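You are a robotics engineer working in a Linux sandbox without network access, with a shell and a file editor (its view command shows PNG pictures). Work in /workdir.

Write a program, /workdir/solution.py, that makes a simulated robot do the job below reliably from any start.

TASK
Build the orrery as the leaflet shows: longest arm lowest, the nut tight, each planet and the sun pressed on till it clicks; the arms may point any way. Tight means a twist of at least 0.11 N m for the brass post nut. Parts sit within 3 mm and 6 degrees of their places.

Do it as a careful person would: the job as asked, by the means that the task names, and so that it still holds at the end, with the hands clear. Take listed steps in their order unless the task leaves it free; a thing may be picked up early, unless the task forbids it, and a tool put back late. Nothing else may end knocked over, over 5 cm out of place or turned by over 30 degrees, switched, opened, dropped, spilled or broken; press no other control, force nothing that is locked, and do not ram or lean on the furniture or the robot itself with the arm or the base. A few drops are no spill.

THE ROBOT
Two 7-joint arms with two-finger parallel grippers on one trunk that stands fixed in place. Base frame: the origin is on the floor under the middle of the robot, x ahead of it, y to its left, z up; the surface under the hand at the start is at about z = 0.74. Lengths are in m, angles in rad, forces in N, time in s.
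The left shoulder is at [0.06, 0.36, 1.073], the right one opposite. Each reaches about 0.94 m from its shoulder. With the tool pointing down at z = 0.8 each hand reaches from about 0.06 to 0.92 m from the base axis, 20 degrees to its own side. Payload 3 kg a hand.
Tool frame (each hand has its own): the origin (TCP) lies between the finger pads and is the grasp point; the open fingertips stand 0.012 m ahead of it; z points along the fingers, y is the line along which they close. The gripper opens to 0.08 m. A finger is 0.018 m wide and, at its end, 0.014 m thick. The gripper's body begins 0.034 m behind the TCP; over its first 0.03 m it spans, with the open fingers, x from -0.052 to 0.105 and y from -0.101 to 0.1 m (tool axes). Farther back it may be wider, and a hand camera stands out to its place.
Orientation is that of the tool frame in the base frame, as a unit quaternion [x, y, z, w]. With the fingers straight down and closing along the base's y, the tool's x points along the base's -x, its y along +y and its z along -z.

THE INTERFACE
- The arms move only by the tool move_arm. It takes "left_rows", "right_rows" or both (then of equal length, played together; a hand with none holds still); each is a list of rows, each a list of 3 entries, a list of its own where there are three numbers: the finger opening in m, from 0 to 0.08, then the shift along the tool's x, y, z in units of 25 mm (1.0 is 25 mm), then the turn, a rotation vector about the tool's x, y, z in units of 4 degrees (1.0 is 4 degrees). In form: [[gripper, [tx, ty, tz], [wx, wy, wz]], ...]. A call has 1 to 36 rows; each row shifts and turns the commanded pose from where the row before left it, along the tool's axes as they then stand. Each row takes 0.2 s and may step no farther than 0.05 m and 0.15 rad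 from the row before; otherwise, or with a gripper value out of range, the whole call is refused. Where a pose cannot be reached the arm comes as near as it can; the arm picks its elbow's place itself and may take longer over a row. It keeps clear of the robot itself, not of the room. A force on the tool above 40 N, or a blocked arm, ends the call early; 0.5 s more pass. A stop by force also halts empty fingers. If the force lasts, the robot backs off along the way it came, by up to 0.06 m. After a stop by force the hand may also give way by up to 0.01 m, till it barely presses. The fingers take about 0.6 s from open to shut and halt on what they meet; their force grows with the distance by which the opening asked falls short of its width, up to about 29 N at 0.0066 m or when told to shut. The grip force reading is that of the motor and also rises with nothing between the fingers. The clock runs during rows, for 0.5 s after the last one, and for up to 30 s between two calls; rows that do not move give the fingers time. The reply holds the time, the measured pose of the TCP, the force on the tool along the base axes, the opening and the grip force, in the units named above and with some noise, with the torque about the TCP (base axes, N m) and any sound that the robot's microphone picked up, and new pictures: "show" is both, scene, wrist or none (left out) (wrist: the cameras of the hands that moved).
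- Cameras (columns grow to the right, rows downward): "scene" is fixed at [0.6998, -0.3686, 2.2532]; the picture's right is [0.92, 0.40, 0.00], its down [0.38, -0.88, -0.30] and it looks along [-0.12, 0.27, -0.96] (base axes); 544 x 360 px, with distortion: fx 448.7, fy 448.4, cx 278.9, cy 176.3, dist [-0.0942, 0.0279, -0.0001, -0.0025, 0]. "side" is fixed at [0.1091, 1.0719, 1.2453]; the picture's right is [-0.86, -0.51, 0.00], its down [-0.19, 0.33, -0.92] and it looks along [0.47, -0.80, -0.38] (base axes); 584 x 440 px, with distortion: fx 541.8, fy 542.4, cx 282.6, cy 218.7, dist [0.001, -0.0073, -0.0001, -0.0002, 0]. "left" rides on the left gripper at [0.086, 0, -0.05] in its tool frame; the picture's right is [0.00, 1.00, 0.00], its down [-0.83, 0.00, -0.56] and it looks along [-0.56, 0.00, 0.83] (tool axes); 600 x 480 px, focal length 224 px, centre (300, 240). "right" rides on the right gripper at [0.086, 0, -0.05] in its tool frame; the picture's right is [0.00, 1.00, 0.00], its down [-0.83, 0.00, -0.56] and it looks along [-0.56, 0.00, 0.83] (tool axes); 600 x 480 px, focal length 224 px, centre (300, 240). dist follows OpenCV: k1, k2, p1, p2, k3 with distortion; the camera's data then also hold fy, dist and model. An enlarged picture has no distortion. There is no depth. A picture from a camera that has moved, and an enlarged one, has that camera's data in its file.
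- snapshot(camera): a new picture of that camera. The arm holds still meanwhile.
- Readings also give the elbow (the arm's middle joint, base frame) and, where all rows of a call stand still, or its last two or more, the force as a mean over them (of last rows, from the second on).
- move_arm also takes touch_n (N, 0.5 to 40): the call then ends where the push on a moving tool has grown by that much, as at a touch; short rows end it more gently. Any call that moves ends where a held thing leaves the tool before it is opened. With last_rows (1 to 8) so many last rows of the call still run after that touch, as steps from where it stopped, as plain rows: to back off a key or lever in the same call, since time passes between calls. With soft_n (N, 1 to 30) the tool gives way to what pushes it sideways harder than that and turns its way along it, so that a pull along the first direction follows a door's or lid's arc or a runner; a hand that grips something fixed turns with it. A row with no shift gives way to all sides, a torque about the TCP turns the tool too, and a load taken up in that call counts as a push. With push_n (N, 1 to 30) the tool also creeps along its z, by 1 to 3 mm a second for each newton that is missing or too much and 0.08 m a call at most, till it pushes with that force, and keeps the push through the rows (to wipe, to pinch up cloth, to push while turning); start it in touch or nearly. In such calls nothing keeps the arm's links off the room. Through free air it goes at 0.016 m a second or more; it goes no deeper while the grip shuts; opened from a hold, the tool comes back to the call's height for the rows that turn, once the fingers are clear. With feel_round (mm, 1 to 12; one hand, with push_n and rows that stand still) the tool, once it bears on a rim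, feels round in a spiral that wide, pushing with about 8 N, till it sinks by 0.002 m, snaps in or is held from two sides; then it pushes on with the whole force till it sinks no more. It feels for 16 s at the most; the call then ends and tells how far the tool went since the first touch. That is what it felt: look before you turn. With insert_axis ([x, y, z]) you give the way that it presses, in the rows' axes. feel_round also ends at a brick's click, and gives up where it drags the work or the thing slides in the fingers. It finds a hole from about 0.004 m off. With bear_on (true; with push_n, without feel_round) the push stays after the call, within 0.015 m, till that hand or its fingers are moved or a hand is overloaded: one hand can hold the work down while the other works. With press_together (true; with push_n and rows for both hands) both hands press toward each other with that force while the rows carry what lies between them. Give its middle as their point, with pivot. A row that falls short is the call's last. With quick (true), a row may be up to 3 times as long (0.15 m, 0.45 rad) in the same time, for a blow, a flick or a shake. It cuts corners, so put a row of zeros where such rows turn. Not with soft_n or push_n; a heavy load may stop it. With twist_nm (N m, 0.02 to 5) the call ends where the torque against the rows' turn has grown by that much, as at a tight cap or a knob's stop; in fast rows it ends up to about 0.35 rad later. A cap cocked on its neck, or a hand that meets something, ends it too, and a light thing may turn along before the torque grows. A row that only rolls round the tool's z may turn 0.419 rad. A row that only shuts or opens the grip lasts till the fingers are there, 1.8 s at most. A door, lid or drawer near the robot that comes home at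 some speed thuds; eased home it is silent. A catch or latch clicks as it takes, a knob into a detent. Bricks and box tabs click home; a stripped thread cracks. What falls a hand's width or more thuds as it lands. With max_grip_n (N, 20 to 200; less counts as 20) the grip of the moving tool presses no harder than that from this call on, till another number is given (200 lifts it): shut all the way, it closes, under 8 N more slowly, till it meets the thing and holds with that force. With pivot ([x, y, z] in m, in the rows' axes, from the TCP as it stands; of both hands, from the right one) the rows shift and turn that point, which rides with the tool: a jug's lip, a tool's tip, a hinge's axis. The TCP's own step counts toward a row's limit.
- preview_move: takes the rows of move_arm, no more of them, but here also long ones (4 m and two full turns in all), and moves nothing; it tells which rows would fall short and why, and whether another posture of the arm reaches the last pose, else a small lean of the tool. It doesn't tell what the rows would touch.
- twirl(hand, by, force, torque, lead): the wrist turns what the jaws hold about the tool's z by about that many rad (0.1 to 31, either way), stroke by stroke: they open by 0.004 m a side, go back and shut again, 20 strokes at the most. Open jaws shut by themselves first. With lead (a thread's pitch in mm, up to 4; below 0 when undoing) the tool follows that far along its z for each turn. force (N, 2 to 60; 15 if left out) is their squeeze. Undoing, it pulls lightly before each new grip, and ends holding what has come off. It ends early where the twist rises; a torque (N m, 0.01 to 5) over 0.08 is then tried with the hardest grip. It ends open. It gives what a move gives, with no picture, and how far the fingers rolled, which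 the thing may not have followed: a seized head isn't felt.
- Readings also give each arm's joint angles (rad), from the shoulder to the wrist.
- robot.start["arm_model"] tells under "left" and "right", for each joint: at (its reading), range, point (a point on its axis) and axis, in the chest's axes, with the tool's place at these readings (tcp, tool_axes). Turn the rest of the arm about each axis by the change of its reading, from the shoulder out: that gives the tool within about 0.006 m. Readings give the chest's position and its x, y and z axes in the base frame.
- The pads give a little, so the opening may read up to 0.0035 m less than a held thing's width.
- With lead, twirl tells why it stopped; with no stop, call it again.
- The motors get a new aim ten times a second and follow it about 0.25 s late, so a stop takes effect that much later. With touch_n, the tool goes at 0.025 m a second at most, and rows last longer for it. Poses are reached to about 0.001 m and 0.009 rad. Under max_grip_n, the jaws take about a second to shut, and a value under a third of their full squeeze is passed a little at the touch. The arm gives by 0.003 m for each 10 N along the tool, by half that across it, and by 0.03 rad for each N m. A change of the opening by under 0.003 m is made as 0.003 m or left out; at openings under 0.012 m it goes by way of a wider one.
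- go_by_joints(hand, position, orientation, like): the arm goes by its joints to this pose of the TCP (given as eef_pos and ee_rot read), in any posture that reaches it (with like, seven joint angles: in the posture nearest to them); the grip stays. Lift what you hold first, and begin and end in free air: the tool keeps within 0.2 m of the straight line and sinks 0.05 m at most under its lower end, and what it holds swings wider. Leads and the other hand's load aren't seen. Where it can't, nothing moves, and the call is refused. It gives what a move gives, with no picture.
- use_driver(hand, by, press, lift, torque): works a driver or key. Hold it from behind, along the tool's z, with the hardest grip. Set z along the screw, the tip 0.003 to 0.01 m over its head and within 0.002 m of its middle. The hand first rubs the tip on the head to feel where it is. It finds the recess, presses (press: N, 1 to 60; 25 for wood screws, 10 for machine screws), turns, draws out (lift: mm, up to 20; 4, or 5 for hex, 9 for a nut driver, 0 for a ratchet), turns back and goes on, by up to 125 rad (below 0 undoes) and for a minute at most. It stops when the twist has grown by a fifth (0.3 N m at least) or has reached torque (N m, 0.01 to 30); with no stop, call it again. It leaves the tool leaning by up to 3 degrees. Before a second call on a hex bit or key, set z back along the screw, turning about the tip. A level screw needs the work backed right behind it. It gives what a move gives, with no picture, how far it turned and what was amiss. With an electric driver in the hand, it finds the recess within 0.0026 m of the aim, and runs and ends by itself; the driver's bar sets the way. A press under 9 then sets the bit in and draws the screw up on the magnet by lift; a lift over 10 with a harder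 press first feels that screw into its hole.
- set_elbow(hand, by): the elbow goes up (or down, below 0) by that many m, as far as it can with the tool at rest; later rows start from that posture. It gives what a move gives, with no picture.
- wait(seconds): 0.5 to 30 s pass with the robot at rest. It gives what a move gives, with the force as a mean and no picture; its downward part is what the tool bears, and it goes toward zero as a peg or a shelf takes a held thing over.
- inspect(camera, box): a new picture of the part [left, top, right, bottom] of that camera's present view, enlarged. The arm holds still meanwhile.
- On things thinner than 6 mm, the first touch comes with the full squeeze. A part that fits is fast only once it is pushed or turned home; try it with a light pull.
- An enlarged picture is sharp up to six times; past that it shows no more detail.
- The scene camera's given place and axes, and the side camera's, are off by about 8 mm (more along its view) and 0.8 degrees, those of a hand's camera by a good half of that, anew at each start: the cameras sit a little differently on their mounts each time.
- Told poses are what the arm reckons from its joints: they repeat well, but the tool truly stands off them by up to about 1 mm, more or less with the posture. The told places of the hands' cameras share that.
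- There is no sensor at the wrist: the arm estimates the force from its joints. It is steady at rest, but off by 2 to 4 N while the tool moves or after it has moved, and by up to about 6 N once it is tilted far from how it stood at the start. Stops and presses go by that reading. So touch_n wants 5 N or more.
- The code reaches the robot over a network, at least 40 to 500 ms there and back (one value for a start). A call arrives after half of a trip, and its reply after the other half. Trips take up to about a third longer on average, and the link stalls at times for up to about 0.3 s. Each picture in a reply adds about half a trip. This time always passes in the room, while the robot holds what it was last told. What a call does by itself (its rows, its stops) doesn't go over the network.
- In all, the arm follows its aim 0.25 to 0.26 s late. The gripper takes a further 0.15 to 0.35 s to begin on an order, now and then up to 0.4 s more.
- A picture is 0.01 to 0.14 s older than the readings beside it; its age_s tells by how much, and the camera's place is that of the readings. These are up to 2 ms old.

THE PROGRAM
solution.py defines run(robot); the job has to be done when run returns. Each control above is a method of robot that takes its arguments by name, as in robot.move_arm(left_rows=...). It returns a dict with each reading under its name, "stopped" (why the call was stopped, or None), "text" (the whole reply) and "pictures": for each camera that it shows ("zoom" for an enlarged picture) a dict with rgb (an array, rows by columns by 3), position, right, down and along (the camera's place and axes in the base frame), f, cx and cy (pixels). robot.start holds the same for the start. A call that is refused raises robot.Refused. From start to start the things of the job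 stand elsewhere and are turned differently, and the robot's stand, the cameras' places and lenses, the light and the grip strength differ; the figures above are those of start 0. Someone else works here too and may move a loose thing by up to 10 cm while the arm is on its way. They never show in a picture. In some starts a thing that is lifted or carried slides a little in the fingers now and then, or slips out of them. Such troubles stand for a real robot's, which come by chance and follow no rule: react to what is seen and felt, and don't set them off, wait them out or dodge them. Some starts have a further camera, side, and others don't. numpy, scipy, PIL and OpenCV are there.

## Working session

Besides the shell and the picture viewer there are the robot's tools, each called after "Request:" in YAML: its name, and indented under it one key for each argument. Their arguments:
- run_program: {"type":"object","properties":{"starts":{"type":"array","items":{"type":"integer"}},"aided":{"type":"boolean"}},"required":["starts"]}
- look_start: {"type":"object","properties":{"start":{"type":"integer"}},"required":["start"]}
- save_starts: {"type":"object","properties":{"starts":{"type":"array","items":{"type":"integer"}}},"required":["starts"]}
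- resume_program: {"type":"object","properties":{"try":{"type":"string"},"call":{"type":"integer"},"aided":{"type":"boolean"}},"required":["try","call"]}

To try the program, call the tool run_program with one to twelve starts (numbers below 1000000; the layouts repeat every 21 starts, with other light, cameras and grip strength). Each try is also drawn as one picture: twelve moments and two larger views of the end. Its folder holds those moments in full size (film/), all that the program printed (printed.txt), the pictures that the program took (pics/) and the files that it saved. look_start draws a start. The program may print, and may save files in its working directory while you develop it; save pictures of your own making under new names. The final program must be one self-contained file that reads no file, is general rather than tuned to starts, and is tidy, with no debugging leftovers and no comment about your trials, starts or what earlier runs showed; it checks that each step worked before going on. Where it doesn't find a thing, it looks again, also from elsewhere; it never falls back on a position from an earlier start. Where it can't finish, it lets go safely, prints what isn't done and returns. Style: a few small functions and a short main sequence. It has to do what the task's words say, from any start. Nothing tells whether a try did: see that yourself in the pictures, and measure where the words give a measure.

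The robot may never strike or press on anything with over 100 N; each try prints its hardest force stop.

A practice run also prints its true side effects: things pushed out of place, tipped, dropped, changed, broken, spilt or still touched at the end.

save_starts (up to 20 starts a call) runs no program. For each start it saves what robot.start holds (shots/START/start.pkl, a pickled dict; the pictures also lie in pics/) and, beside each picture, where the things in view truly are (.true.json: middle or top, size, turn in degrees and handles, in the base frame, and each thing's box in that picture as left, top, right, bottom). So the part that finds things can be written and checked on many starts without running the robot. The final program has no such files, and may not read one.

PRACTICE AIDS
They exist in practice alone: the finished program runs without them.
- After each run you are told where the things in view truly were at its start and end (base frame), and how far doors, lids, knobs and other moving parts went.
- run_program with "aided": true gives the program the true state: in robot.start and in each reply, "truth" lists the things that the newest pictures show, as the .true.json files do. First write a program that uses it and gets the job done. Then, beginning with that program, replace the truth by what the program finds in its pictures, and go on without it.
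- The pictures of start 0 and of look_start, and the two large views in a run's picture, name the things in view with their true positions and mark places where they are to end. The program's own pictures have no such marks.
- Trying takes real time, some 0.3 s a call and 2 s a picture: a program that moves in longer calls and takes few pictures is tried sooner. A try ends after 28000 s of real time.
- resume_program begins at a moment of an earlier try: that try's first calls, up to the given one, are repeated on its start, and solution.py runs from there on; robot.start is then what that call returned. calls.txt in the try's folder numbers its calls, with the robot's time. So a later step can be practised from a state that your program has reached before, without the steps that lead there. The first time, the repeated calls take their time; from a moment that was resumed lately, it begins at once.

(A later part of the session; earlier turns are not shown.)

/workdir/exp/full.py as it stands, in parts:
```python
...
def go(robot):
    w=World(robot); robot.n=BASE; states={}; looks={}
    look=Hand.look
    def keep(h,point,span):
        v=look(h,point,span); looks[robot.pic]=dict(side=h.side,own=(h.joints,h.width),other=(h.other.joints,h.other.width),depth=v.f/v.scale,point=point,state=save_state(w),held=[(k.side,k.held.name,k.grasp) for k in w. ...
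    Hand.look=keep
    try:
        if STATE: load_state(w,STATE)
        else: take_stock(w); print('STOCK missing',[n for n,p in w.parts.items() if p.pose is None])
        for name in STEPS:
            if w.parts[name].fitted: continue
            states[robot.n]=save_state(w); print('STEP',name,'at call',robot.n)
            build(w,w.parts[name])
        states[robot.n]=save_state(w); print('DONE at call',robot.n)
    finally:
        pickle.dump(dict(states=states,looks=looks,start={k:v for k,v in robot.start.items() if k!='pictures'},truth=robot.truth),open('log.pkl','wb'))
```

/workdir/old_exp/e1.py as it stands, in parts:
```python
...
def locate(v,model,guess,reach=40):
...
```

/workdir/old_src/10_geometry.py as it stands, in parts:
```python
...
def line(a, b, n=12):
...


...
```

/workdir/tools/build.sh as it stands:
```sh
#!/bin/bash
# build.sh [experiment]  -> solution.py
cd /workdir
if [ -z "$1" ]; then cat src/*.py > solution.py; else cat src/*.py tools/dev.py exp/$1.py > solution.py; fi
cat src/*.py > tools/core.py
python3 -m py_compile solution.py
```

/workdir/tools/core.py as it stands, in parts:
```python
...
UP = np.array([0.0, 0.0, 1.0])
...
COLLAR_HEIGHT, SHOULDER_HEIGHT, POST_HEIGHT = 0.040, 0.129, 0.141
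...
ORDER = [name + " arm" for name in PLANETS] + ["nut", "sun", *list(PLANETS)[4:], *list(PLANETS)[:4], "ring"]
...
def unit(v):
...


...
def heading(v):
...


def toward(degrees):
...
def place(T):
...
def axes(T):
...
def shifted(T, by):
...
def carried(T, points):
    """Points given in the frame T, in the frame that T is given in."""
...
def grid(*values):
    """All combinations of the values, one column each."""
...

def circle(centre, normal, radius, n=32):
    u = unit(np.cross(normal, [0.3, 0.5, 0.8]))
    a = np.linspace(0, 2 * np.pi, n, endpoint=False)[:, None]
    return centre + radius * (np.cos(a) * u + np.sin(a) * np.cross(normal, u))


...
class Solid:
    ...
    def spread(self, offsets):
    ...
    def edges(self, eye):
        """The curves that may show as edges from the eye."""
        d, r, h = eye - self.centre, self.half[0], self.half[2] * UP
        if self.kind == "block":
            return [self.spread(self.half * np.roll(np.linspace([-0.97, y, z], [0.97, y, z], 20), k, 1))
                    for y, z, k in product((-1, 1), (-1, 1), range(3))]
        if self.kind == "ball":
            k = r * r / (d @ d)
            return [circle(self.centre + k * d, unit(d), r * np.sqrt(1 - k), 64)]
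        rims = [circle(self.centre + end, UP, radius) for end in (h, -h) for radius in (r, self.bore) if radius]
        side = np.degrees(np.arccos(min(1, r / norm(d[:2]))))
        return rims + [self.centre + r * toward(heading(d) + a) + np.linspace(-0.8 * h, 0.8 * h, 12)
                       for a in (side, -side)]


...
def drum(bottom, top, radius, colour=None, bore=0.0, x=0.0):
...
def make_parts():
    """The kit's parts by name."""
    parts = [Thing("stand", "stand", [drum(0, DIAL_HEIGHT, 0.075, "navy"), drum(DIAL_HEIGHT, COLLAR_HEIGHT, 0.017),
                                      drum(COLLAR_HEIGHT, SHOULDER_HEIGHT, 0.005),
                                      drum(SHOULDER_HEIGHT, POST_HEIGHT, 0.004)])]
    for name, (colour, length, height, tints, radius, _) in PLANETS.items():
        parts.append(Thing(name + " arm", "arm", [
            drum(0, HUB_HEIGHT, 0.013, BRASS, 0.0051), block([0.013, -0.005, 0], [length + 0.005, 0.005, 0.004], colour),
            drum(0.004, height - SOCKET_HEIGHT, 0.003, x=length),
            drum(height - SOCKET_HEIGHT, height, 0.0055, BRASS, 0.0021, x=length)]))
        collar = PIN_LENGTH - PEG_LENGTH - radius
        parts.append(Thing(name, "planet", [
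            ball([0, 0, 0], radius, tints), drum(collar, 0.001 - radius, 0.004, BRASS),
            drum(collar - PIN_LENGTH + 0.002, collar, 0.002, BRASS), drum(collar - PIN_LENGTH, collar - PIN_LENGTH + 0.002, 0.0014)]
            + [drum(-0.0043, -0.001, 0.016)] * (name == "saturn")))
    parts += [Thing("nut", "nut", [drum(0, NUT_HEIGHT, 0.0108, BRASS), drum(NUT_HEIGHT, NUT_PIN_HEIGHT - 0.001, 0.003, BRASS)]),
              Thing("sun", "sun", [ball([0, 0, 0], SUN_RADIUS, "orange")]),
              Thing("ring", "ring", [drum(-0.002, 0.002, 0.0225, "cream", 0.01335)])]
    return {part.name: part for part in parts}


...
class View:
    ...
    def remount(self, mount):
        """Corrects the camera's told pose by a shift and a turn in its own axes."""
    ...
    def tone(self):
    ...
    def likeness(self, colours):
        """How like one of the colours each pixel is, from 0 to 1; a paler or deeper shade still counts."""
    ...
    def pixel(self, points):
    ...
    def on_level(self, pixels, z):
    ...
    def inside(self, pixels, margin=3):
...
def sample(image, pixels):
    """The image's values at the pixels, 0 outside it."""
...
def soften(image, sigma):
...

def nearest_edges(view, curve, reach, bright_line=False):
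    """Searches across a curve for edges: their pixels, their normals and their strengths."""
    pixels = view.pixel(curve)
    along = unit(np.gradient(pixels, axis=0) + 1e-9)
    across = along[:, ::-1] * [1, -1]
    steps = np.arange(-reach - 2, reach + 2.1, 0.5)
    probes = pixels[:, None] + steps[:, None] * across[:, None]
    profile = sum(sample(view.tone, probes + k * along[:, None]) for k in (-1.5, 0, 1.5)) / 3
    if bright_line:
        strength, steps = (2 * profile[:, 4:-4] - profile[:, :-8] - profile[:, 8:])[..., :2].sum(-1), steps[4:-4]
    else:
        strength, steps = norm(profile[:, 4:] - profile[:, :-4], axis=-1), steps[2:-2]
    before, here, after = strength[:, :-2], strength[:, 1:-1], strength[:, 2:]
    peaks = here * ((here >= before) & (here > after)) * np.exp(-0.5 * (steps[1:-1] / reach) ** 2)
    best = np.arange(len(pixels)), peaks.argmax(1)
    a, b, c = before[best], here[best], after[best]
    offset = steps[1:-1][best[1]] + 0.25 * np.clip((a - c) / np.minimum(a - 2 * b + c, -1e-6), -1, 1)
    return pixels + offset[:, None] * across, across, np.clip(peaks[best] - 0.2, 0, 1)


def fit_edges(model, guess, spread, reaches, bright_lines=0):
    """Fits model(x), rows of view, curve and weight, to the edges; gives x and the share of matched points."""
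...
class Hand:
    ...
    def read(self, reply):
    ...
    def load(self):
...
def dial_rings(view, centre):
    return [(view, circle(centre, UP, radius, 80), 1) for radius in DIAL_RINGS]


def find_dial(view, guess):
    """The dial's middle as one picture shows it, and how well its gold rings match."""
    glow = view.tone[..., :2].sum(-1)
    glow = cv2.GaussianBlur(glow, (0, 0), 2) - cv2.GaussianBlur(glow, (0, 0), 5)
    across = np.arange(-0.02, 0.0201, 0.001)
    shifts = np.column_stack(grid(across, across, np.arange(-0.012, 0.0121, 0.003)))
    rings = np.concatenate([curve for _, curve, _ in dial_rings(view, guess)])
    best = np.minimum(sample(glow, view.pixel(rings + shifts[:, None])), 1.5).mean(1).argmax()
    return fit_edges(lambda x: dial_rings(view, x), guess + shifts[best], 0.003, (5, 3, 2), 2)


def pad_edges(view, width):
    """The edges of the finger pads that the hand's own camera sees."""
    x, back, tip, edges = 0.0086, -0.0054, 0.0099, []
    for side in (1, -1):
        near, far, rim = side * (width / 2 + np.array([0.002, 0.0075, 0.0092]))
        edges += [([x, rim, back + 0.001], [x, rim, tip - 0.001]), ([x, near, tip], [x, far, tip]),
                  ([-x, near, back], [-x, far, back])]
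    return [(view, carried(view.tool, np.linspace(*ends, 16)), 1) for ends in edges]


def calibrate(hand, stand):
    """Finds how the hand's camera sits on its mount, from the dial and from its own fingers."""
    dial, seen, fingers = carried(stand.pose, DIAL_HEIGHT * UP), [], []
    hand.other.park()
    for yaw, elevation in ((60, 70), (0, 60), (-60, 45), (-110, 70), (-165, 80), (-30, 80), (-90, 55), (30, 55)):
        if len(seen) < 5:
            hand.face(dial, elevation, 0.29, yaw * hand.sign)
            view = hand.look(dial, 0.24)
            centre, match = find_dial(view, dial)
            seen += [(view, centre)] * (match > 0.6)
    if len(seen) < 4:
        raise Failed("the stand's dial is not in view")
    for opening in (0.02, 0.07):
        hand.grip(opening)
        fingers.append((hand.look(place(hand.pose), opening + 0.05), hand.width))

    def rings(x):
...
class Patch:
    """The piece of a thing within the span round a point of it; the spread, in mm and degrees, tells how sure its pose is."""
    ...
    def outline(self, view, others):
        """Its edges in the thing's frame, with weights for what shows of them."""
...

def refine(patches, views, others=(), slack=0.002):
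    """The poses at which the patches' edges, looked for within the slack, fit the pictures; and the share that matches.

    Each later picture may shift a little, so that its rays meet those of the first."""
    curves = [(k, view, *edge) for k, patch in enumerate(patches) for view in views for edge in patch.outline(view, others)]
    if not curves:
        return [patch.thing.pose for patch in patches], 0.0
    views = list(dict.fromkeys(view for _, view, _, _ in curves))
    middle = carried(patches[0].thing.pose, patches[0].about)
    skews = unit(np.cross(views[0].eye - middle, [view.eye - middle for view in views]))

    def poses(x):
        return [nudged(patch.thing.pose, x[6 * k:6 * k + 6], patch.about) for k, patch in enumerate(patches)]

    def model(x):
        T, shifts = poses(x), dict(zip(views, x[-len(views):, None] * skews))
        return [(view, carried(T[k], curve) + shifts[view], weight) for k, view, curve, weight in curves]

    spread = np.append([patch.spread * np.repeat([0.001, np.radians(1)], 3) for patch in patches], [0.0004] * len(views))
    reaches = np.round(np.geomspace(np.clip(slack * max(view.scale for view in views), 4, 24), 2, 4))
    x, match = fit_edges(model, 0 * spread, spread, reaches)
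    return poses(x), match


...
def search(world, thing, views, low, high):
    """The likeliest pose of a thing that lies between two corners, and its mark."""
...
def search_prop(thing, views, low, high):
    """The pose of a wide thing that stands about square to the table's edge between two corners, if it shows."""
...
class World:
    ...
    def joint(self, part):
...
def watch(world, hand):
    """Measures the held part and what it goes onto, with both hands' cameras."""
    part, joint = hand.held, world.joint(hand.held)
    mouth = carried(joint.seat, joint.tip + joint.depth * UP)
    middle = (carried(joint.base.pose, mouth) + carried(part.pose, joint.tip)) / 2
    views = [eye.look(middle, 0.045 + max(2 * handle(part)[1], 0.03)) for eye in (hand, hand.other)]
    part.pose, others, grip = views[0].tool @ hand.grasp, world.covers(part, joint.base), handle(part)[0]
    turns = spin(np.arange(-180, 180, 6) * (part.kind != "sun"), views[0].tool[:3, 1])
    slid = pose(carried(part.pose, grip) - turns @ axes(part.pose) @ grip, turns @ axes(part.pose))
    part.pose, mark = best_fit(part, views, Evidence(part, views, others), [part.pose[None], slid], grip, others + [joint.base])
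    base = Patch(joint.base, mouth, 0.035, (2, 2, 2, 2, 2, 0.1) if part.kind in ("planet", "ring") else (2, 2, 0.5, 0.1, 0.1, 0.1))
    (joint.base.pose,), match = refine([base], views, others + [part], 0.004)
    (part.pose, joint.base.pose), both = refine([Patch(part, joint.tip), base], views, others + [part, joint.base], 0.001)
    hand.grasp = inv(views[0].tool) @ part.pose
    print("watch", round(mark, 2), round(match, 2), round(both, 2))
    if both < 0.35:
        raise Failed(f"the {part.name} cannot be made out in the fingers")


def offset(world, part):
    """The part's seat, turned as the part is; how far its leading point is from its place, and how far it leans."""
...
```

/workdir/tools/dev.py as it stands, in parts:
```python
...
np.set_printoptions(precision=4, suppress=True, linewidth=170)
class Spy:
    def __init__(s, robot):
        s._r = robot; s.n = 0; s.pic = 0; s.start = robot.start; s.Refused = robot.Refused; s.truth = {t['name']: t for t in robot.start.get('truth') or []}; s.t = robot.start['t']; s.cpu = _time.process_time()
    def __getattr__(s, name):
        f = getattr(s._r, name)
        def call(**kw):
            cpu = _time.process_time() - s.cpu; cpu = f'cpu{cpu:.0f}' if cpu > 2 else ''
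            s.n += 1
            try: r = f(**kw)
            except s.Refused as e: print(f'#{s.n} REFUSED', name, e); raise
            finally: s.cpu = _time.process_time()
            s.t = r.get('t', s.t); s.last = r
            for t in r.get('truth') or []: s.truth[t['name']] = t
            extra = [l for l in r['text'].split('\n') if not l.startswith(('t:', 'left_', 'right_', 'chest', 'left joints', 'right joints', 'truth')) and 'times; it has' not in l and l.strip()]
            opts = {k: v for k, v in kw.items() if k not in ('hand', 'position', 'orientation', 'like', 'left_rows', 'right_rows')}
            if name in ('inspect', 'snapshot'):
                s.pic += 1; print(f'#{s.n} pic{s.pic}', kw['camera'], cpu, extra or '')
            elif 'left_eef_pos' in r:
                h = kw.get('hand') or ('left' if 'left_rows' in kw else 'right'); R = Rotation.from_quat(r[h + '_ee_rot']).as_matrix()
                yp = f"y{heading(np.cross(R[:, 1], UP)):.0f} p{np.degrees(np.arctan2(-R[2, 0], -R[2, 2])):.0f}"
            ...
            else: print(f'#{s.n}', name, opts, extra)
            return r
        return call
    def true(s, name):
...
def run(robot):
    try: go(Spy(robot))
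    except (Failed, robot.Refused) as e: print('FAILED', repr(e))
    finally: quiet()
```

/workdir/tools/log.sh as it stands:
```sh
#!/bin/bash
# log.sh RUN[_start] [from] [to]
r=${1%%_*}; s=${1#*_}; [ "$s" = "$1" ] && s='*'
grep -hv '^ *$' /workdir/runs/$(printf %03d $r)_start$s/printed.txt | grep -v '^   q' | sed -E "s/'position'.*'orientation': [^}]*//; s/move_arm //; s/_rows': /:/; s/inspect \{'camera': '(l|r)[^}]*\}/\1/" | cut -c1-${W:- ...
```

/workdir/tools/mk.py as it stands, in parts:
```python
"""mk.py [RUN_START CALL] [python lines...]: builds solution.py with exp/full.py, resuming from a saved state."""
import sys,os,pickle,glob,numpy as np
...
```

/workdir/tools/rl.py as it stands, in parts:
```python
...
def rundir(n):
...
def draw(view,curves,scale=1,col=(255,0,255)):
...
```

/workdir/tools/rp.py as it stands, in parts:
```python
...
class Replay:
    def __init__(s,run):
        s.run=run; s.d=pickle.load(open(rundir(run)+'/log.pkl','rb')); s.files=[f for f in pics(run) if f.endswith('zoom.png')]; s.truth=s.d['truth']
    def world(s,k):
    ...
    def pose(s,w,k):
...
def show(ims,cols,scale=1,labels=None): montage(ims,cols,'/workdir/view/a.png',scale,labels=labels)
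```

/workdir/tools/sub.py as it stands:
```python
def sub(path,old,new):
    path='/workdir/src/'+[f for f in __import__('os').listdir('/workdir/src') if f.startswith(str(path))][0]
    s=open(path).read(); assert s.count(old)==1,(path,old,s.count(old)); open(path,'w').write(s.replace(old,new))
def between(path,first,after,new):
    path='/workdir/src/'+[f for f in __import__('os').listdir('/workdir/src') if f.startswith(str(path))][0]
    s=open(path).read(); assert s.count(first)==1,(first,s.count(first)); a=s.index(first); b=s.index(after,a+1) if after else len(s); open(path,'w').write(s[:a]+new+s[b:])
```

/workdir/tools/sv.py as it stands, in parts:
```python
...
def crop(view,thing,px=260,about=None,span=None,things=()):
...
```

View /workdir/view/a.png

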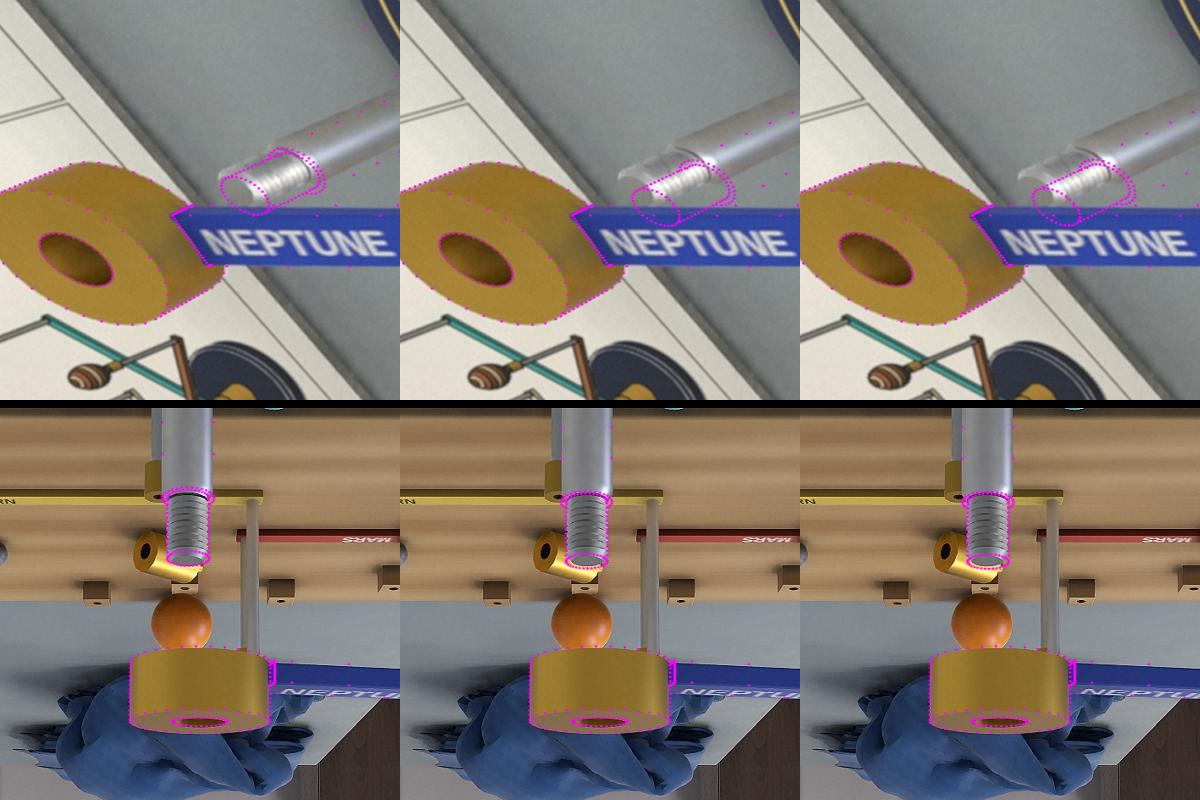

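```bash
cd /workdir/tools
cat > e.py <<'EOF'
from sub import *
sub(15,'''            return [self.spread(self.half * np.roll(np.linspace([-0.97, y, z], [0.97, y, z], 20), k, 1))
                    for y, z, k in product((-1, 1), (-1, 1), range(3))]''','''            return [self.spread(line(*self.half * np.roll([[-0.97, y, z], [0.97, y, z]], k, 1)))
                    for y, z, k in product((-1, 1), (-1, 1), range(3))]''')
sub(15,'''        return rims + [self.centre + r * toward(heading(d) + a) + np.linspace(-0.8 * h, 0.8 * h, 12)
                       for a in (side, -side)]''','''        return rims + [self.centre + r * toward(heading(d) + a) + line(-0.9 * h, 0.9 * h) for a in (side, -side)]''')
sub(10,'''def circle(centre, normal, radius, n=32):
    u = unit(np.cross(normal, [0.3, 0.5, 0.8]))
    a = np.linspace(0, 2 * np.pi, n, endpoint=False)[:, None]''','''def line(a, b):
    return np.linspace(a, b, int(np.clip(norm(b - a) / 0.0007, 3, 60)))


def circle(centre, normal, radius):
    u = unit(np.cross(normal, [0.3, 0.5, 0.8]))
    a = np.linspace(0, 2 * np.pi, int(np.clip(radius / 0.00017, 20, 80)), endpoint=False)[:, None]''')
sub(15,"r * np.sqrt(1 - k), 64)]","r * np.sqrt(1 - k))]")
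sub(40,"circle(centre, UP, radius, 80)","circle(centre, UP, radius)")
sub(15,"drum(SHOULDER_HEIGHT, POST_HEIGHT, 0.004)])]","drum(SHOULDER_HEIGHT, POST_HEIGHT - 0.001, 0.0039),\n                                      drum(POST_HEIGHT - 0.001, POST_HEIGHT, 0.003)])]")
between(20,"def nearest_edges","    before, here, after",'''def edge_profiles(view, curve, reach, bright_line=False):
    """Looks across a curve: its pixels, its normals, the steps along these and how strong an edge each step shows."""
    pixels = view.pixel(curve)
    along = unit(np.gradient(pixels, axis=0) + 1e-9)
    across = along[:, ::-1] * [1, -1]
    steps = np.arange(-reach - 2, reach + 2.1, 0.5)
    probes = pixels[:, None] + steps[:, None] * across[:, None]
    tones = sum(sample(view.tone, probes + k * along[:, None]) for k in (-1.5, 0, 1.5)) / 3
    if bright_line:
        return pixels, across, steps[4:-4], (2 * tones[:, 4:-4] - tones[:, :-8] - tones[:, 8:])[..., :2].sum(-1)
    return pixels, across, steps[2:-2], norm(tones[:, 4:] - tones[:, :-4], axis=-1)


def nearest_edges(view, curve, reach, bright_line):
    """The edges that lie best beside a curve: their pixels, their normals and their strengths."""
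    pixels, across, steps, strength = edge_profiles(view, curve, reach, bright_line)
''')
sub(45,'''def refine(patches''','''def locate(patch, views, others):
    """The patch's pose after the shift that brings most of its outline onto edges, be they faint or strong."""
    T, steps = patch.thing.pose, np.linspace(-2, 2, 21)
    units = np.column_stack(grid(steps, steps, steps))
    shifts, middle = units * patch.spread[:3] / 1000 @ axes(T).T, carried(T, patch.about)
    scores = -0.01 * (units ** 2).sum(1)
    for view in views:
        moves, curves = view.pixel(middle + shifts) - view.pixel(middle), patch.outline(view, others)
        reach, table = int(abs(moves).max()) + 2, 0
        moved = np.column_stack(grid(*[np.arange(-reach, reach + 1)] * 2))[:, ::-1]
        for curve, weight in curves:
            _, across, offsets, strength = edge_profiles(view, carried(T, curve), 1.5 * reach)
            index = np.round(2 * (moved @ across.T - offsets[0])).astype(int)
            table += np.tanh(strength)[np.arange(len(curve)), index] @ weight / (20 + sum(w.sum() for _, w in curves))
        if curves:
            table = table.reshape(2 * reach + 1, -1).astype(np.float32)
            scores += sample(np.maximum(table, cv2.dilate(table, np.ones((5, 5))) - 0.03), moves + reach)
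    return shifted(T, shifts[scores.argmax()])


def refine(patches''')
sub(70,'''    base = Patch(joint.base, mouth, 0.035, (2, 2, 2, 2, 2, 0.1) if part.kind in ("planet", "ring") else (2, 2, 0.5, 0.1, 0.1, 0.1))
    (joint.base.pose,), match = refine([base], views, others + [part], 0.004)
''','''    base = Patch(joint.base, mouth, 0.06, (2, 2, 2, 2, 2, 0.1) if part.kind in ("planet", "ring") else (2, 2, 0.7, 0.1, 0.1, 0.1))
    joint.base.pose = locate(base, views, others + [part])
    (joint.base.pose,), match = refine([base], views, others + [part], 0.0005)
''')
EOF
python3 e.py && ./build.sh >/dev/null; cat > t.py <<'EOF'
from rp import *
import time
R=Replay('39_1'); ims=[]
for k in range(31,50,2):
    world=w=R.world(k); views=[R.view(w,k),R.view(w,k+1)]; hand=w.left
    w.stand.pose=pose([.6018,.1153,.74])
    for h,v in zip((hand,hand.other),views): h.look=lambda *a,v=v:v
    t=time.time(); watch(w,hand); part=hand.held
    print(k,place(w.stand.pose),np.round(1000*offset(w,part)[1],2),round(time.time()-t,1))
    if k in (31,33,41,49):
        for v in views: ims.append(crop(v,part,300,about=np.array([0,0,-0.012]),span=0.07,things=[w.stand]))
show(ims[::2]+ims[1::2],4)
EOF
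export OMP_NUM_THREADS=1; python3 t.py
```

```text
watch 0.7 0.58 0.75
31 [0.6016 0.1137 0.7408] [  1.96   1.6  121.37] 1.4
watch 0.57 0.66 0.79
33 [0.6016 0.1139 0.7407] [  2.3   -3.46 103.24] 1.1
watch 0.57 0.7 0.79
35 [0.6015 0.1139 0.7406] [  2.45  -3.44 103.69] 1.1
watch 0.64 0.74 0.79
37 [0.6016 0.1139 0.7412] [  3.37  -7.4  100.94] 1.3
watch 0.57 0.67 0.78
39 [0.6017 0.1141 0.7404] [  3.57  -9.32 101.32] 1.1
watch 0.52 0.68 0.72
41 [0.6017 0.1137 0.7405] [  3.53 -11.73 101.31] 1.2
watch 0.66 0.68 0.75
43 [0.6021 0.1139 0.7407] [  3.38 -16.9  117.66] 1.1
watch 0.7 0.68 0.77
45 [0.6019 0.1139 0.7408] [  5.83 -10.05 100.85] 1.2
watch 0.7 0.67 0.79
47 [0.602  0.1138 0.7404] [  4.22  -8.65 101.18] 1.2
watch 0.7 0.74 0.8
49 [0.6021 0.1141 0.7407] [  4.92  -8.04 101.05] 1.2
```

View /workdir/view/a.png

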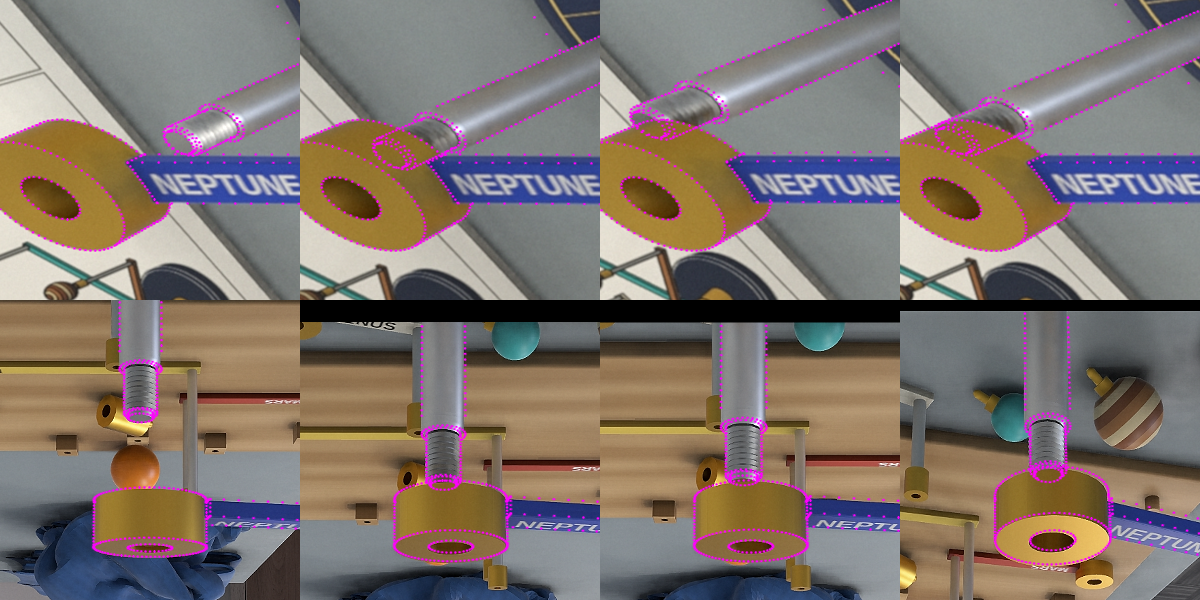

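```bash
cd /workdir && python3 - <<'EOF'
s=open('tools/dev.py').read()
s=s.replace("            s.n += 1\n","            s.n += 1\n            if s.n > s.limit: raise Budget()\n").replace("s.n = 0; s.pic = 0;","s.n = 0; s.limit = 1e9; s.pic = 0;").replace("class Spy:","class Budget(BaseException): pass\nclass Spy:").replace("except (Failed, robot.Refused) as e","except (Failed, robot.Refused, Budget) as e")
open('tools/dev.py','w').write(s)
s=open('exp/full.py').read()
s=s.replace("BASE=0\n","BASE=0; EACH=130\n").replace("print('STEP',name,'at call',robot.n)","print('STEP',name,'at call',robot.n); robot.limit=robot.n+EACH+150*(name==ORDER[0])")
open('exp/full.py','w').write(s)
EOF
python3 tools/mk.py 39_1 59 "STEPS=ORDER[:8]"
```

```text
(no output)
```

Request:
resume_program:
  try: "039_start1"
  call: 59
  aided: true

```text
start 1: the program ran to its end; ended at 588 s after 280 calls; force stops 0; side effects: orrery neptune arm is still touched; picture: runs/040_start1/film.png
truly, at the start (base frame, m): orrery stand middle [0.602, 0.115, 0.811], turned 12.0 degrees; blue neptune arm middle [0.58, 0.342, 0.808], turned 0.0 degrees; teal uranus arm middle [0.568, -0.102, 0.802], turned 0.0 degrees; yellow saturn arm middle [0.655, 0.392, 0.796], turned 180.0 degrees; brown jupiter arm middle [0.909, -0.241, 0.78], turned -89.0 degrees; red mars arm middle [0.518, 0.442, 0.787], turned 0.0 degrees; green earth arm middle [0.608, -0.151, 0.781], turned -14.0 degrees; white venus arm middle [0.644, 0.283, 0.767], turned 163.0 degrees; grey mercury arm middle [0.45, -0.194, 0.771], turned -141.0 degrees; cream planet ring middle [0.723, -0.272, 0.76], turned -90.0 degrees; blue neptune ball middle [0.471, -0.346, 0.748], turned -21.0 degrees; teal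 uranus ball middle [0.574, 0.282, 0.749], turned -3.0 degrees; yellow saturn ball middle [0.537, -0.03, 0.758], turned 61.0 degrees; brown jupiter ball middle [0.525, 0.258, 0.753], turned -17.0 degrees; red mars ball middle [0.776, -0.012, 0.746], turned -163.0 degrees; green earth ball middle [0.49, 0.227, 0.747], turned 124.0 degrees
truly, at the end (base frame, m): orrery stand middle [0.524, 0.133, 0.811], turned 13.0 degrees; blue neptune arm middle [0.495, 0.09, 0.969], turned -179.0 degrees; teal uranus arm middle [0.568, -0.102, 0.802], turned 0.0 degrees; yellow saturn arm middle [0.655, 0.392, 0.796], turned -180.0 degrees; brown jupiter arm middle [0.909, -0.241, 0.78], turned -89.0 degrees; red mars arm middle [0.518, 0.442, 0.787], turned 0.0 degrees; green earth arm middle [0.608, -0.151, 0.781], turned -14.0 degrees; white venus arm middle [0.644, 0.283, 0.767], turned 163.0 degrees; grey mercury arm middle [0.45, -0.194, 0.771], turned -141.0 degrees; cream planet ring middle [0.723, -0.272, 0.76], turned -90.0 degrees; blue neptune ball middle [0.471, -0.346, 0.748], turned -21.0 degrees; teal uranus ball middle [0.574, 0.282, 0.749], turned -3.0 degrees; yellow saturn ball middle [0.537, -0.03, 0.758], turned 61.0 degrees; brown jupiter ball middle [0.525, 0.258, 0.753], turned -17.0 degrees; red mars ball middle [0.776, -0.012, 0.746], turned -163.0 degrees; green earth ball middle [0.49, 0.227, 0.747], turned 124.0 degrees
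s [-0.21 -5.48  3.29] 0.3
#336 t=584 L move  [0.3801, 0.0914, 1.0164] y-90 p-0 F [0, 2, -2] w 0.0104  
#337 t=586 L move  [0.3798, 0.0917, 1.0085] y-90 p-0 F [0, 1, 0] w 0.0104  
#338 t=587 L move  [0.3798, 0.0913, 1.0206] y-90 p-0 F [0, 2, -2] w 0.0104  
Trying again: the neptune arm cannot be lined up.
#339 t=588 L go_b  [0.3806, 0.0901, 1.0266] y-90 p-0 F [0, 2, -1] w 0.0104  
FAILED Budget()
```

```bash
cd /workdir && W=150 tools/log.sh 40 1 75
```

```text
STEP neptune arm at call 59
#60 t=112 R go_b  [0.3401, -0.3806, 1.1201] y-0 p0 F [1, 0, 1] w 0.07 cpu4 
#61 t=115 L go_b  [0.4956, 0.2941, 1.0228] y30 p20 F [0, 2, 3] w 0.07  
#62 pic1 left  
#63 t=120 L go_b  [0.5943, 0.3981, 1.0366] y-105 p10 F [0, 0, 0] w 0.07  
#64 pic2 left  
close neptune arm 0.86
#65 t=126 L move  [0.5942, 0.3981, 1.0366] y-105 p10 F [0, 0, 0] w 0.0272 cpu4 
#66 t=128 L go_b  [0.6957, 0.3412, 0.9242] y-91 p-0 F [0, 1, 2] w 0.0272  
#67 t=131 L move {'touch_n': 9} [0.6958, 0.3404, 0.864] y-91 p-0 F [1, 1, 1] w 0.0272  
#68 t=133 L move  [0.6958, 0.3404, 0.8642] y-91 p-0 F [1, 1, 2] w 0.0104  
#69 t=136 L move {'touch_n': 12} [0.6955, 0.3407, 0.9243] y-91 p-0 F [1, 2, -2] w 0.0104  
#70 t=142 L go_b  [0.3817, 0.1542, 1.018] y79 p-1 F [0, 2, -2] w 0.0104  
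#71 t=146 R go_b  [0.6018, 0.0216, 0.983] y90 p50 F [1, 0, 1] w 0.07  
#72 pic3 left  
#73 pic4 right  
watch 0.69 0.61 0.76
miss [ 1.33  2.86 20.77] 1.2
#74 t=150 L move  [0.3814, 0.1537, 1.0094] y80 p1 F [0, 1, 0] w 0.0104  
#75 t=152 L move  [0.3824, 0.1538, 1.0005] y80 p1 F [-1, 2, 0] w 0.0104  
#76 pic5 left  
#77 pic6 right  
watch 0.57 0.68 0.78
miss [0.49 1.06 3.79] 0.3
#78 t=155 L move  [0.3823, 0.1538, 1.0111] y80 p1 F [0, 1, -3] w 0.0104  
#79 t=157 L move  [0.3823, 0.1535, 1.0021] y80 p1 F [0, 0, 2] w 0.0104  
#80 pic7 left  
#81 pic8 right  
watch 0.58 0.7 0.8
miss [0.72 1.12 4.06] 0.1
#82 t=160 L move  [0.3823, 0.1536, 1.0104] y80 p1 F [-1, 1, -2] w 0.0104  
#83 t=162 L move  [0.3825, 0.1535, 1.0016] y80 p1 F [-1, 2, 0] w 0.0104  
#84 pic9 left  
#85 pic10 right  
watch 0.57 0.7 0.78
miss [0.59 1.21 4.05] 0.2
#86 t=165 L move  [0.3824, 0.1537, 1.0101] y80 p1 F [0, 2, -2] w 0.0104  
#87 t=167 L move  [0.3825, 0.1537, 1.0019] y80 p1 F [2, 2, 0] w 0.0104  
#88 pic11 left  
#89 pic12 right  
watch 0.57 0.69 0.79
miss [0.63 1.18 5.  ] 0.1
#90 t=170 L move  [0.3825, 0.1534, 1.0093] y80 p1 F [1, 2, -1] w 0.0104  
#91 t=172 L move  [0.3826, 0.1535, 1.0012] y80 p1 F [0, 3, 0] w 0.0104  
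#92 pic13 left  
#93 pic14 right  
watch 0.57 0.68 0.77
miss [0.58 1.18 3.87] 0.2
#94 t=176 L move  [0.3822, 0.1535, 1.0107] y80 p1 F [0, 1, -2] w 0.0104  
#95 t=177 L move  [0.3827, 0.1535, 1.0025] y80 p1 F [0, 2, 1] w 0.0104  
#96 t=179 L move  [0.3821, 0.1535, 1.0175] y80 p1 F [2, 1, -3] w 0.0104  
Trying again: the neptune arm cannot be lined up.
#97 t=180 L go_b  [0.3823, 0.1522, 1.0218] y80 p1 F [2, 2, -3] w 0.0104  
#98 t=181 R go_b  [0.6016, 0.0199, 0.9838] y90 p50 F [1, 0, 1] w 0.07  
#99 pic15 left  
#100 pic16 right  
watch 0.7 0.62 0.77
miss [ 1.03  2.14 24.24] 0.1
#101 t=185 L move  [0.3821, 0.1539, 1.0093] y80 p1 F [2, 2, 0] w 0.0104  
#102 t=187 L move  [0.3817, 0.1538, 1.0012] y80 p1 F [2, 0, 0] w 0.0104  
#103 pic17 left  
#104 pic18 right  
watch 0.57 0.72 0.79
miss [1.13 1.07 3.73] 0.2
#105 t=190 L move  [0.3821, 0.1537, 1.0104] y80 p1 F [1, 0, -2] w 0.0104  
#106 t=192 L move  [0.3826, 0.1534, 1.0021] y80 p1 F [0, 1, 0] w 0.0104  
#107 pic19 left  
#108 pic20 right  
watch 0.56 0.72 0.77
miss [0.36 1.2  4.34] 0.3
#109 t=196 L move  [0.3827, 0.1535, 1.0106] y80 p1 F [1, 1, -1] w 0.0104  
#110 t=197 L move  [0.3825, 0.1532, 1.002] y80 p1 F [0, 1, 0] w 0.0104  
#111 pic21 left  
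#112 pic22 right  
watch 0.56 0.67 0.78
```

```bash
cd /workdir && W=150 tools/log.sh 40 76 420 | grep -v "pic\| move  " | head -120
```

```text
miss [0.5  1.47 4.64] 0.2
watch 0.56 0.67 0.77
miss [0.19 1.12 5.35] 0.2
watch 0.56 0.69 0.78
miss [0.23 1.22 4.13] 0.3
Trying again: the neptune arm cannot be lined up.
#124 t=215 L go_b  [0.3826, 0.1525, 1.022] y80 p1 F [1, 2, 0] w 0.0104  
#125 t=217 R go_b  [0.6229, 0.0347, 1.0215] y105 p54 F [1, 0, -1] w 0.07  
watch 0.67 0.6 0.76
miss [ 0.86  1.06 23.94] 0.3
watch 0.72 0.73 0.82
miss [1.1  0.53 4.25] 0.5
watch 0.72 0.74 0.82
miss [1.34 1.19 4.22] 0.1
watch 0.71 0.74 0.81
miss [1.33 1.24 3.4 ] 0.1
watch 0.71 0.73 0.81
miss [1.39 1.21 4.32] 0.1
watch 0.72 0.71 0.81
miss [0.69 1.1  4.25] 0.2
Trying again: the neptune arm cannot be lined up.
#151 t=254 R go_b  [0.3395, -0.3804, 1.1197] y-0 p0 F [2, 0, -1] w 0.07  
#152 t=259 L go_b  [0.7296, 0.2083, 0.9571] y0 p2 F [0, 0, 0] w 0.0104  
#153 t=260 L go_b  [0.7297, 0.208, 0.917] y0 p2 F [-1, 1, -1] w 0.0104  
#154 t=263 L move {'touch_n': 9} [0.7301, 0.2082, 0.8565] y0 p2 F [0, 1, 2] w 0.0104  
#157 t=274 L go_b  [0.6368, 0.1869, 0.9925] y-45 p30 F [0, 2, 0] w 0.0214 cpu5 
#159 t=278 L go_b  [0.7989, 0.0934, 1.0035] y-180 p-4 F [0, 0, 0] w 0.0214  
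close neptune arm 0.73
#162 t=289 L go_b  [0.7318, 0.2095, 0.916] y0 p0 F [-1, 0, 0] w 0.0274  
#163 t=293 L move {'touch_n': 9} [0.7317, 0.2091, 0.8558] y0 p0 F [-1, 1, 3] w 0.0274  
#165 t=298 L move {'touch_n': 12} [0.7311, 0.2092, 0.916] y0 p0 F [1, 2, -2] w 0.0104  
#166 t=301 L go_b  [0.3819, 0.152, 1.0592] y80 p-0 F [2, 0, -1] w 0.0104  
#167 t=302 L go_b  [0.3824, 0.1524, 1.0184] y80 p-0 F [1, 2, 1] w 0.0104  
#168 t=306 R go_b  [0.621, 0.0418, 0.9977] y105 p40 F [2, -1, 1] w 0.07  
watch 0.67 0.62 0.75
miss [ 0.94  1.35 20.13] 1.1
watch 0.71 0.72 0.8
miss [1.02 0.11 4.25] 0.1
watch 0.72 0.74 0.83
miss [0.52 0.67 4.53] 0.2
watch 0.72 0.7 0.83
miss [0.91 0.55 3.16] 0.3
watch 0.72 0.76 0.83
miss [1.07 0.36 4.08] 0.2
watch 0.72 0.74 0.83
miss [1.55 0.22 3.92] 0.2
Trying again: the neptune arm cannot be lined up.
#194 t=341 L go_b  [0.3822, 0.1509, 1.0224] y80 p1 F [1, 1, -2] w 0.0104  
#195 t=342 R go_b  [0.6019, 0.0387, 0.9992] y90 p40 F [1, 0, 0] w 0.07  
watch 0.64 0.59 0.73
miss [ 0.81 -0.07 23.46] 0.3
watch 0.67 0.64 0.77
miss [ 1.17 -0.17  4.15] 0.3
watch 0.66 0.66 0.77
miss [ 1.51 -0.32  2.56] 0.2
watch 0.55 0.67 0.77
miss [1.05 0.   4.16] 0.2
watch 0.56 0.64 0.78
miss [1.41 0.39 4.23] 0.2
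watch 0.56 0.69 0.79
miss [1.36 0.31 4.  ] 0.1
Trying again: the neptune arm cannot be lined up.
#221 t=376 L go_b  [0.3818, 0.1504, 1.0228] y80 p1 F [0, 0, 0] w 0.0104  
#222 t=378 R go_b  [0.6394, 0.0489, 0.9996] y120 p40 F [1, 0, 0] w 0.07  
watch 0.67 0.61 0.76
miss [ 0.69  0.31 23.69] 0.5
watch 0.71 0.71 0.81
miss [1.12 0.38 4.95] 0.2
watch 0.71 0.77 0.83
miss [0.78 0.88 4.29] 0.2
watch 0.7 0.71 0.8
miss [1.14 0.87 5.4 ] 0.2
watch 0.71 0.75 0.82
miss [0.93 0.65 4.42] 0.0
watch 0.71 0.72 0.82
miss [1.49 0.53 4.37] 0.0
Trying again: the neptune arm cannot be lined up.
#248 t=415 R go_b  [0.3403, -0.3803, 1.1198] y0 p0 F [2, 0, -1] w 0.07  
#249 t=417 L go_b  [0.3825, 0.1513, 1.0634] y80 p1 F [-1, 0, -3] w 0.0104  
#250 t=421 L go_b  [0.6997, 0.2084, 0.9581] y0 p2 F [-1, 1, 0] w 0.0104  
#251 t=422 L go_b  [0.7004, 0.208, 0.9188] y-0 p2 F [0, 1, 0] w 0.0104  
#252 t=425 L move {'touch_n': 9} [0.6998, 0.2078, 0.8583] y0 p2 F [0, 2, 1] w 0.0104  
#255 t=435 L go_b  [0.5697, 0.0925, 0.9927] y-0 p30 F [0, 2, 0] w 0.0214 cpu5 
#257 t=441 L go_b  [0.7306, 0.1432, 1.0263] y-120 p10 F [-1, 2, 0] w 0.0214  
close neptune arm 0.85
#260 t=449 L go_b  [0.7075, 0.2099, 0.9151] y180 p0 F [0, 2, 0] w 0.0275  
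#261 t=453 L move {'touch_n': 9} [0.7069, 0.2091, 0.8547] y180 p0 F [0, 1, 2] w 0.0275  
#263 t=458 L move {'touch_n': 12} [0.7068, 0.2098, 0.9151] y180 p0 F [0, 0, -2] w 0.0104  
#264 t=459 L go_b  [0.7066, 0.2103, 0.9545] y180 p0 F [-1, 1, 0] w 0.0104  
#265 t=463 L go_b  [0.379, 0.114, 1.0595] y-90 p-1 F [2, 1, 0] w 0.0104  
#266 t=464 L go_b  [0.3796, 0.1138, 1.0195] y-90 p-1 F [0, 0, 0] w 0.0104  
#267 t=467 R go_b  [0.5833, 0.0415, 0.9981] y75 p40 F [1, -1, 0] w 0.07  
watch 0.63 0.09 0.5
miss [-0.1  -3.37 22.23] 0.9
watch 0.57 0.16 0.55
miss [-0.16 -5.53  4.47] 0.4
watch 0.58 0.14 0.57
miss [-0.52 -2.35  3.47] 0.2
watch 0.61 0.17 0.6
miss [-0.62 -1.13  3.56] 0.2
watch 0.61 0.12 0.59
miss [-0.79 -1.35  3.26] 0.2
watch 0.6 0.17 0.59
miss [-0.36  0.28  4.41] 0.2
#290 t=498 L move {'touch_n': 9} [0.3777, 0.1052, 0.9764] y-90 p-0 F [-1, 0, 0] w 0.0104  
watch 0.58 0.16 0.49
past [ 1.1 -0.3 -0.8]
#293 t=505 L move {'touch_n': 10} [0.3773, 0.1052, 0.8935] y-90 p-0 F [0, 2, 1] w 0.0104  
#296 t=511 R go_b  [0.3398, -0.3802, 1.1207] y-0 p-0 F [0, -1, -1] w 0.07  
#297 t=514 L go_b  [0.5997, 0.118, 1.0735] y-90 p-0 F [-1, 2, 0] w 0.0214  
dial 0.17 [0.5214 0.0746 0.759 ]
#299 t=517 L go_b  [0.573, 0.2427, 1.0093] y-120 p40 F [1, 0, -1] w 0.0214  
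#301 t=520 L go_b  [0.6221, 0.0659, 1.0102] y165 p16 F [1, 2, 0] w 0.0214  
seated mark 0.65
seated [ -4.7  -7.4 -11.4] 3.4
#303 t=527 L go_b  [0.6246, 0.1063, 1.0165] y-180 p30 F [0, 0, 0] w 0.0214 cpu5 
#305 t=531 L go_b  [0.4669, 0.1529, 1.0738] y-60 p24 F [0, 1, 0] w 0.0214  
close neptune arm 0.68
#308 t=538 L go_b  [0.3767, 0.1055, 0.9346] y-91 p-0 F [1, 2, 0] w 0.0274  
#309 t=542 L move {'touch_n': 9} [0.3776, 0.1048, 0.8754] y-91 p-0 F [-2, 1, 2] w 0.0274  
```

```bash
cd /workdir/tools && grep -n "^#298" ../runs/040_start1/printed.txt; cat > t.py <<'EOF'
from rp import *
R=Replay('40_1'); k=int(re.search(r'#298 pic(\d+)',open(rundir('40_1')+'/printed.txt').read())[1])
w=R.world(k); v=R.view(w,k)
like=v.likeness('navy')
c=search_prop(w.stand,[v],place(w.stand.pose)[:2]-.12,place(w.stand.pose)[:2]+.12); print(k,c if c is None else place(c))
show([draw(v,[x[1] for x in dial_rings(v,np.array([.524,.133,.759]))]),np.dstack([like*255]*3).astype(np.uint8)],2)
EOF
export OMP_NUM_THREADS=1; python3 t.py
```

```text
335:#298 pic93 left  
93 None
```

View /workdir/view/a.png

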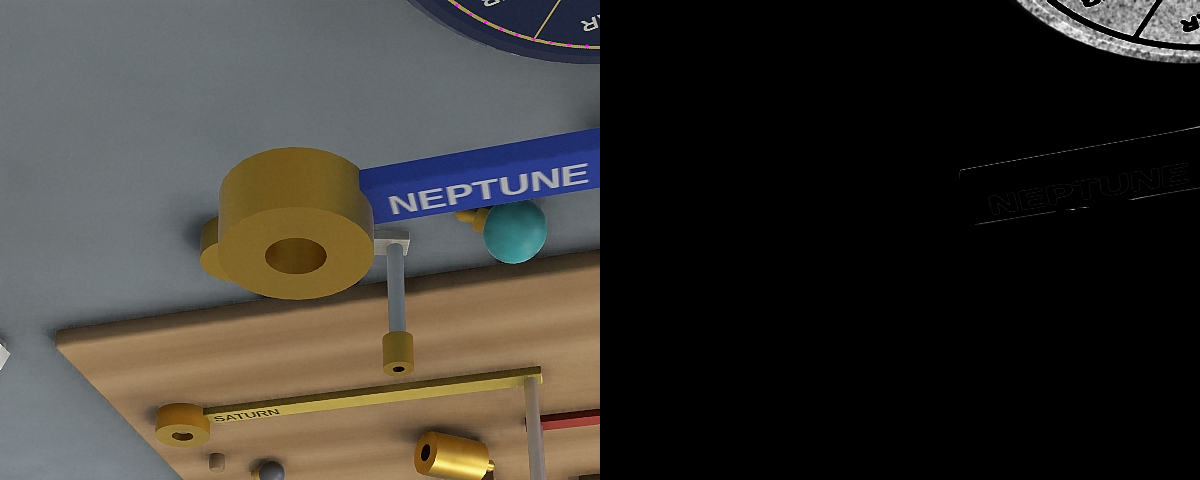

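```bash
cd /workdir/tools && sed -i "s/s.truth=s.d\['truth'\]$/s.truth=s.d['truth']; s.files=s.files[-max(s.d['looks']):]/" rp.py && export OMP_NUM_THREADS=1; python3 t.py
```

```text
93 [0.5212 0.0989 0.74  ]
```

View /workdir/view/a.png

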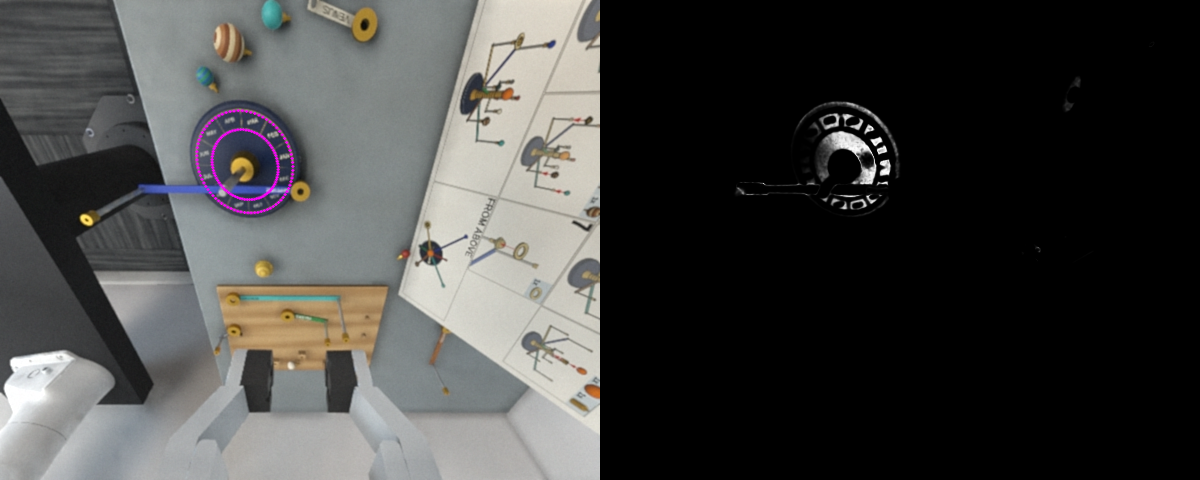

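```bash
cd /workdir/tools && cat > e.py <<'EOF'
from sub import *
between(40,"def find_dial","def pad_edges",'''def find_dial(view, guess, reach):
    """The dial's middle as one picture shows it within reach of the guess, and how well its gold rings match."""
    glow, best = view.tone[..., :2].sum(-1), guess
    glow = np.minimum(soften(glow, 0.0011 * view.scale) - soften(glow, 0.003 * view.scale), 0.7)
    for across, ups in ((np.arange(-reach, reach, 0.002), [0]), (np.arange(-0.012, 0.0121, 0.001), np.arange(-0.012, 0.0121, 0.003))):
        shifts, rings = np.column_stack(grid(across, across, ups)), np.concatenate([curve for _, curve, _ in dial_rings(view, best)])
        best = best + shifts[sample(glow, view.pixel(rings + shifts[:, None])).mean(1).argmax()]
    centre, match = fit_edges(lambda x: dial_rings(view, x), best, 0.003, (4, 3, 2), 2)
    return centre, match * view.inside(view.pixel(rings)).mean()


''')
sub(40,"find_dial(view, dial)","find_dial(view, dial, 0.04)")
EOF
python3 e.py; ./build.sh >/dev/null; cat > t.py <<'EOF'
from rp import *
import time
R=Replay('40_1'); w=R.world(93); v=R.view(w,93); t=time.time(); print(find_dial(v,np.array([.6,.11,.759]),0.13),time.time()-t)
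for n in (0,1,2,3,4,5,6,7,8,9,12,13):
    w=load(n,37 if n not in (0,1,12,13) else 38); c=np.array(w.truth['orrery stand']['centre']); out=[]
    S=w.S if len(w.S) else w.V[2:8]
    for v in S:
        v.remount(np.zeros(6)); p,m=find_dial(v,v.on_level(v.centre*0+[300,240],.759),0.2); out.append(f"{m:.2f}/{1000*norm((v.on_level(v.pixel(p),.759)-c)[:2]):.0f}")
    print(n,*out)
EOF
export OMP_NUM_THREADS=1; python3 t.py 2>&1 | tail -20
```

```text
(array([0.5241, 0.1339, 0.7599]), np.float64(0.96875)) 0.3787214756011963
0 0.09/448 0.15/446 0.14/388 0.15/215 0.99/4 0.27/345 0.19/292 1.00/3 0.15/224 0.20/269 0.21/367 0.16/376
1 0.14/398 0.11/416 0.32/298 0.31/320 0.98/2 0.99/5 0.97/5 0.95/1 0.20/360 0.13/402 0.17/403 0.26/450
Traceback (most recent call last):
  File "/workdir/tools/t.py", line 5, in <module>
    w=load(n,37 if n not in (0,1,12,13) else 38); c=np.array(w.truth['orrery stand']['centre']); out=[]
  File "/workdir/tools/sv.py", line 6, in load
    for h in w.hands: h.mount,h.cast=d['mount'][h.side],d['cast'][h.side]
                                                        ~^^^^^^^^
KeyError: 'cast'
```

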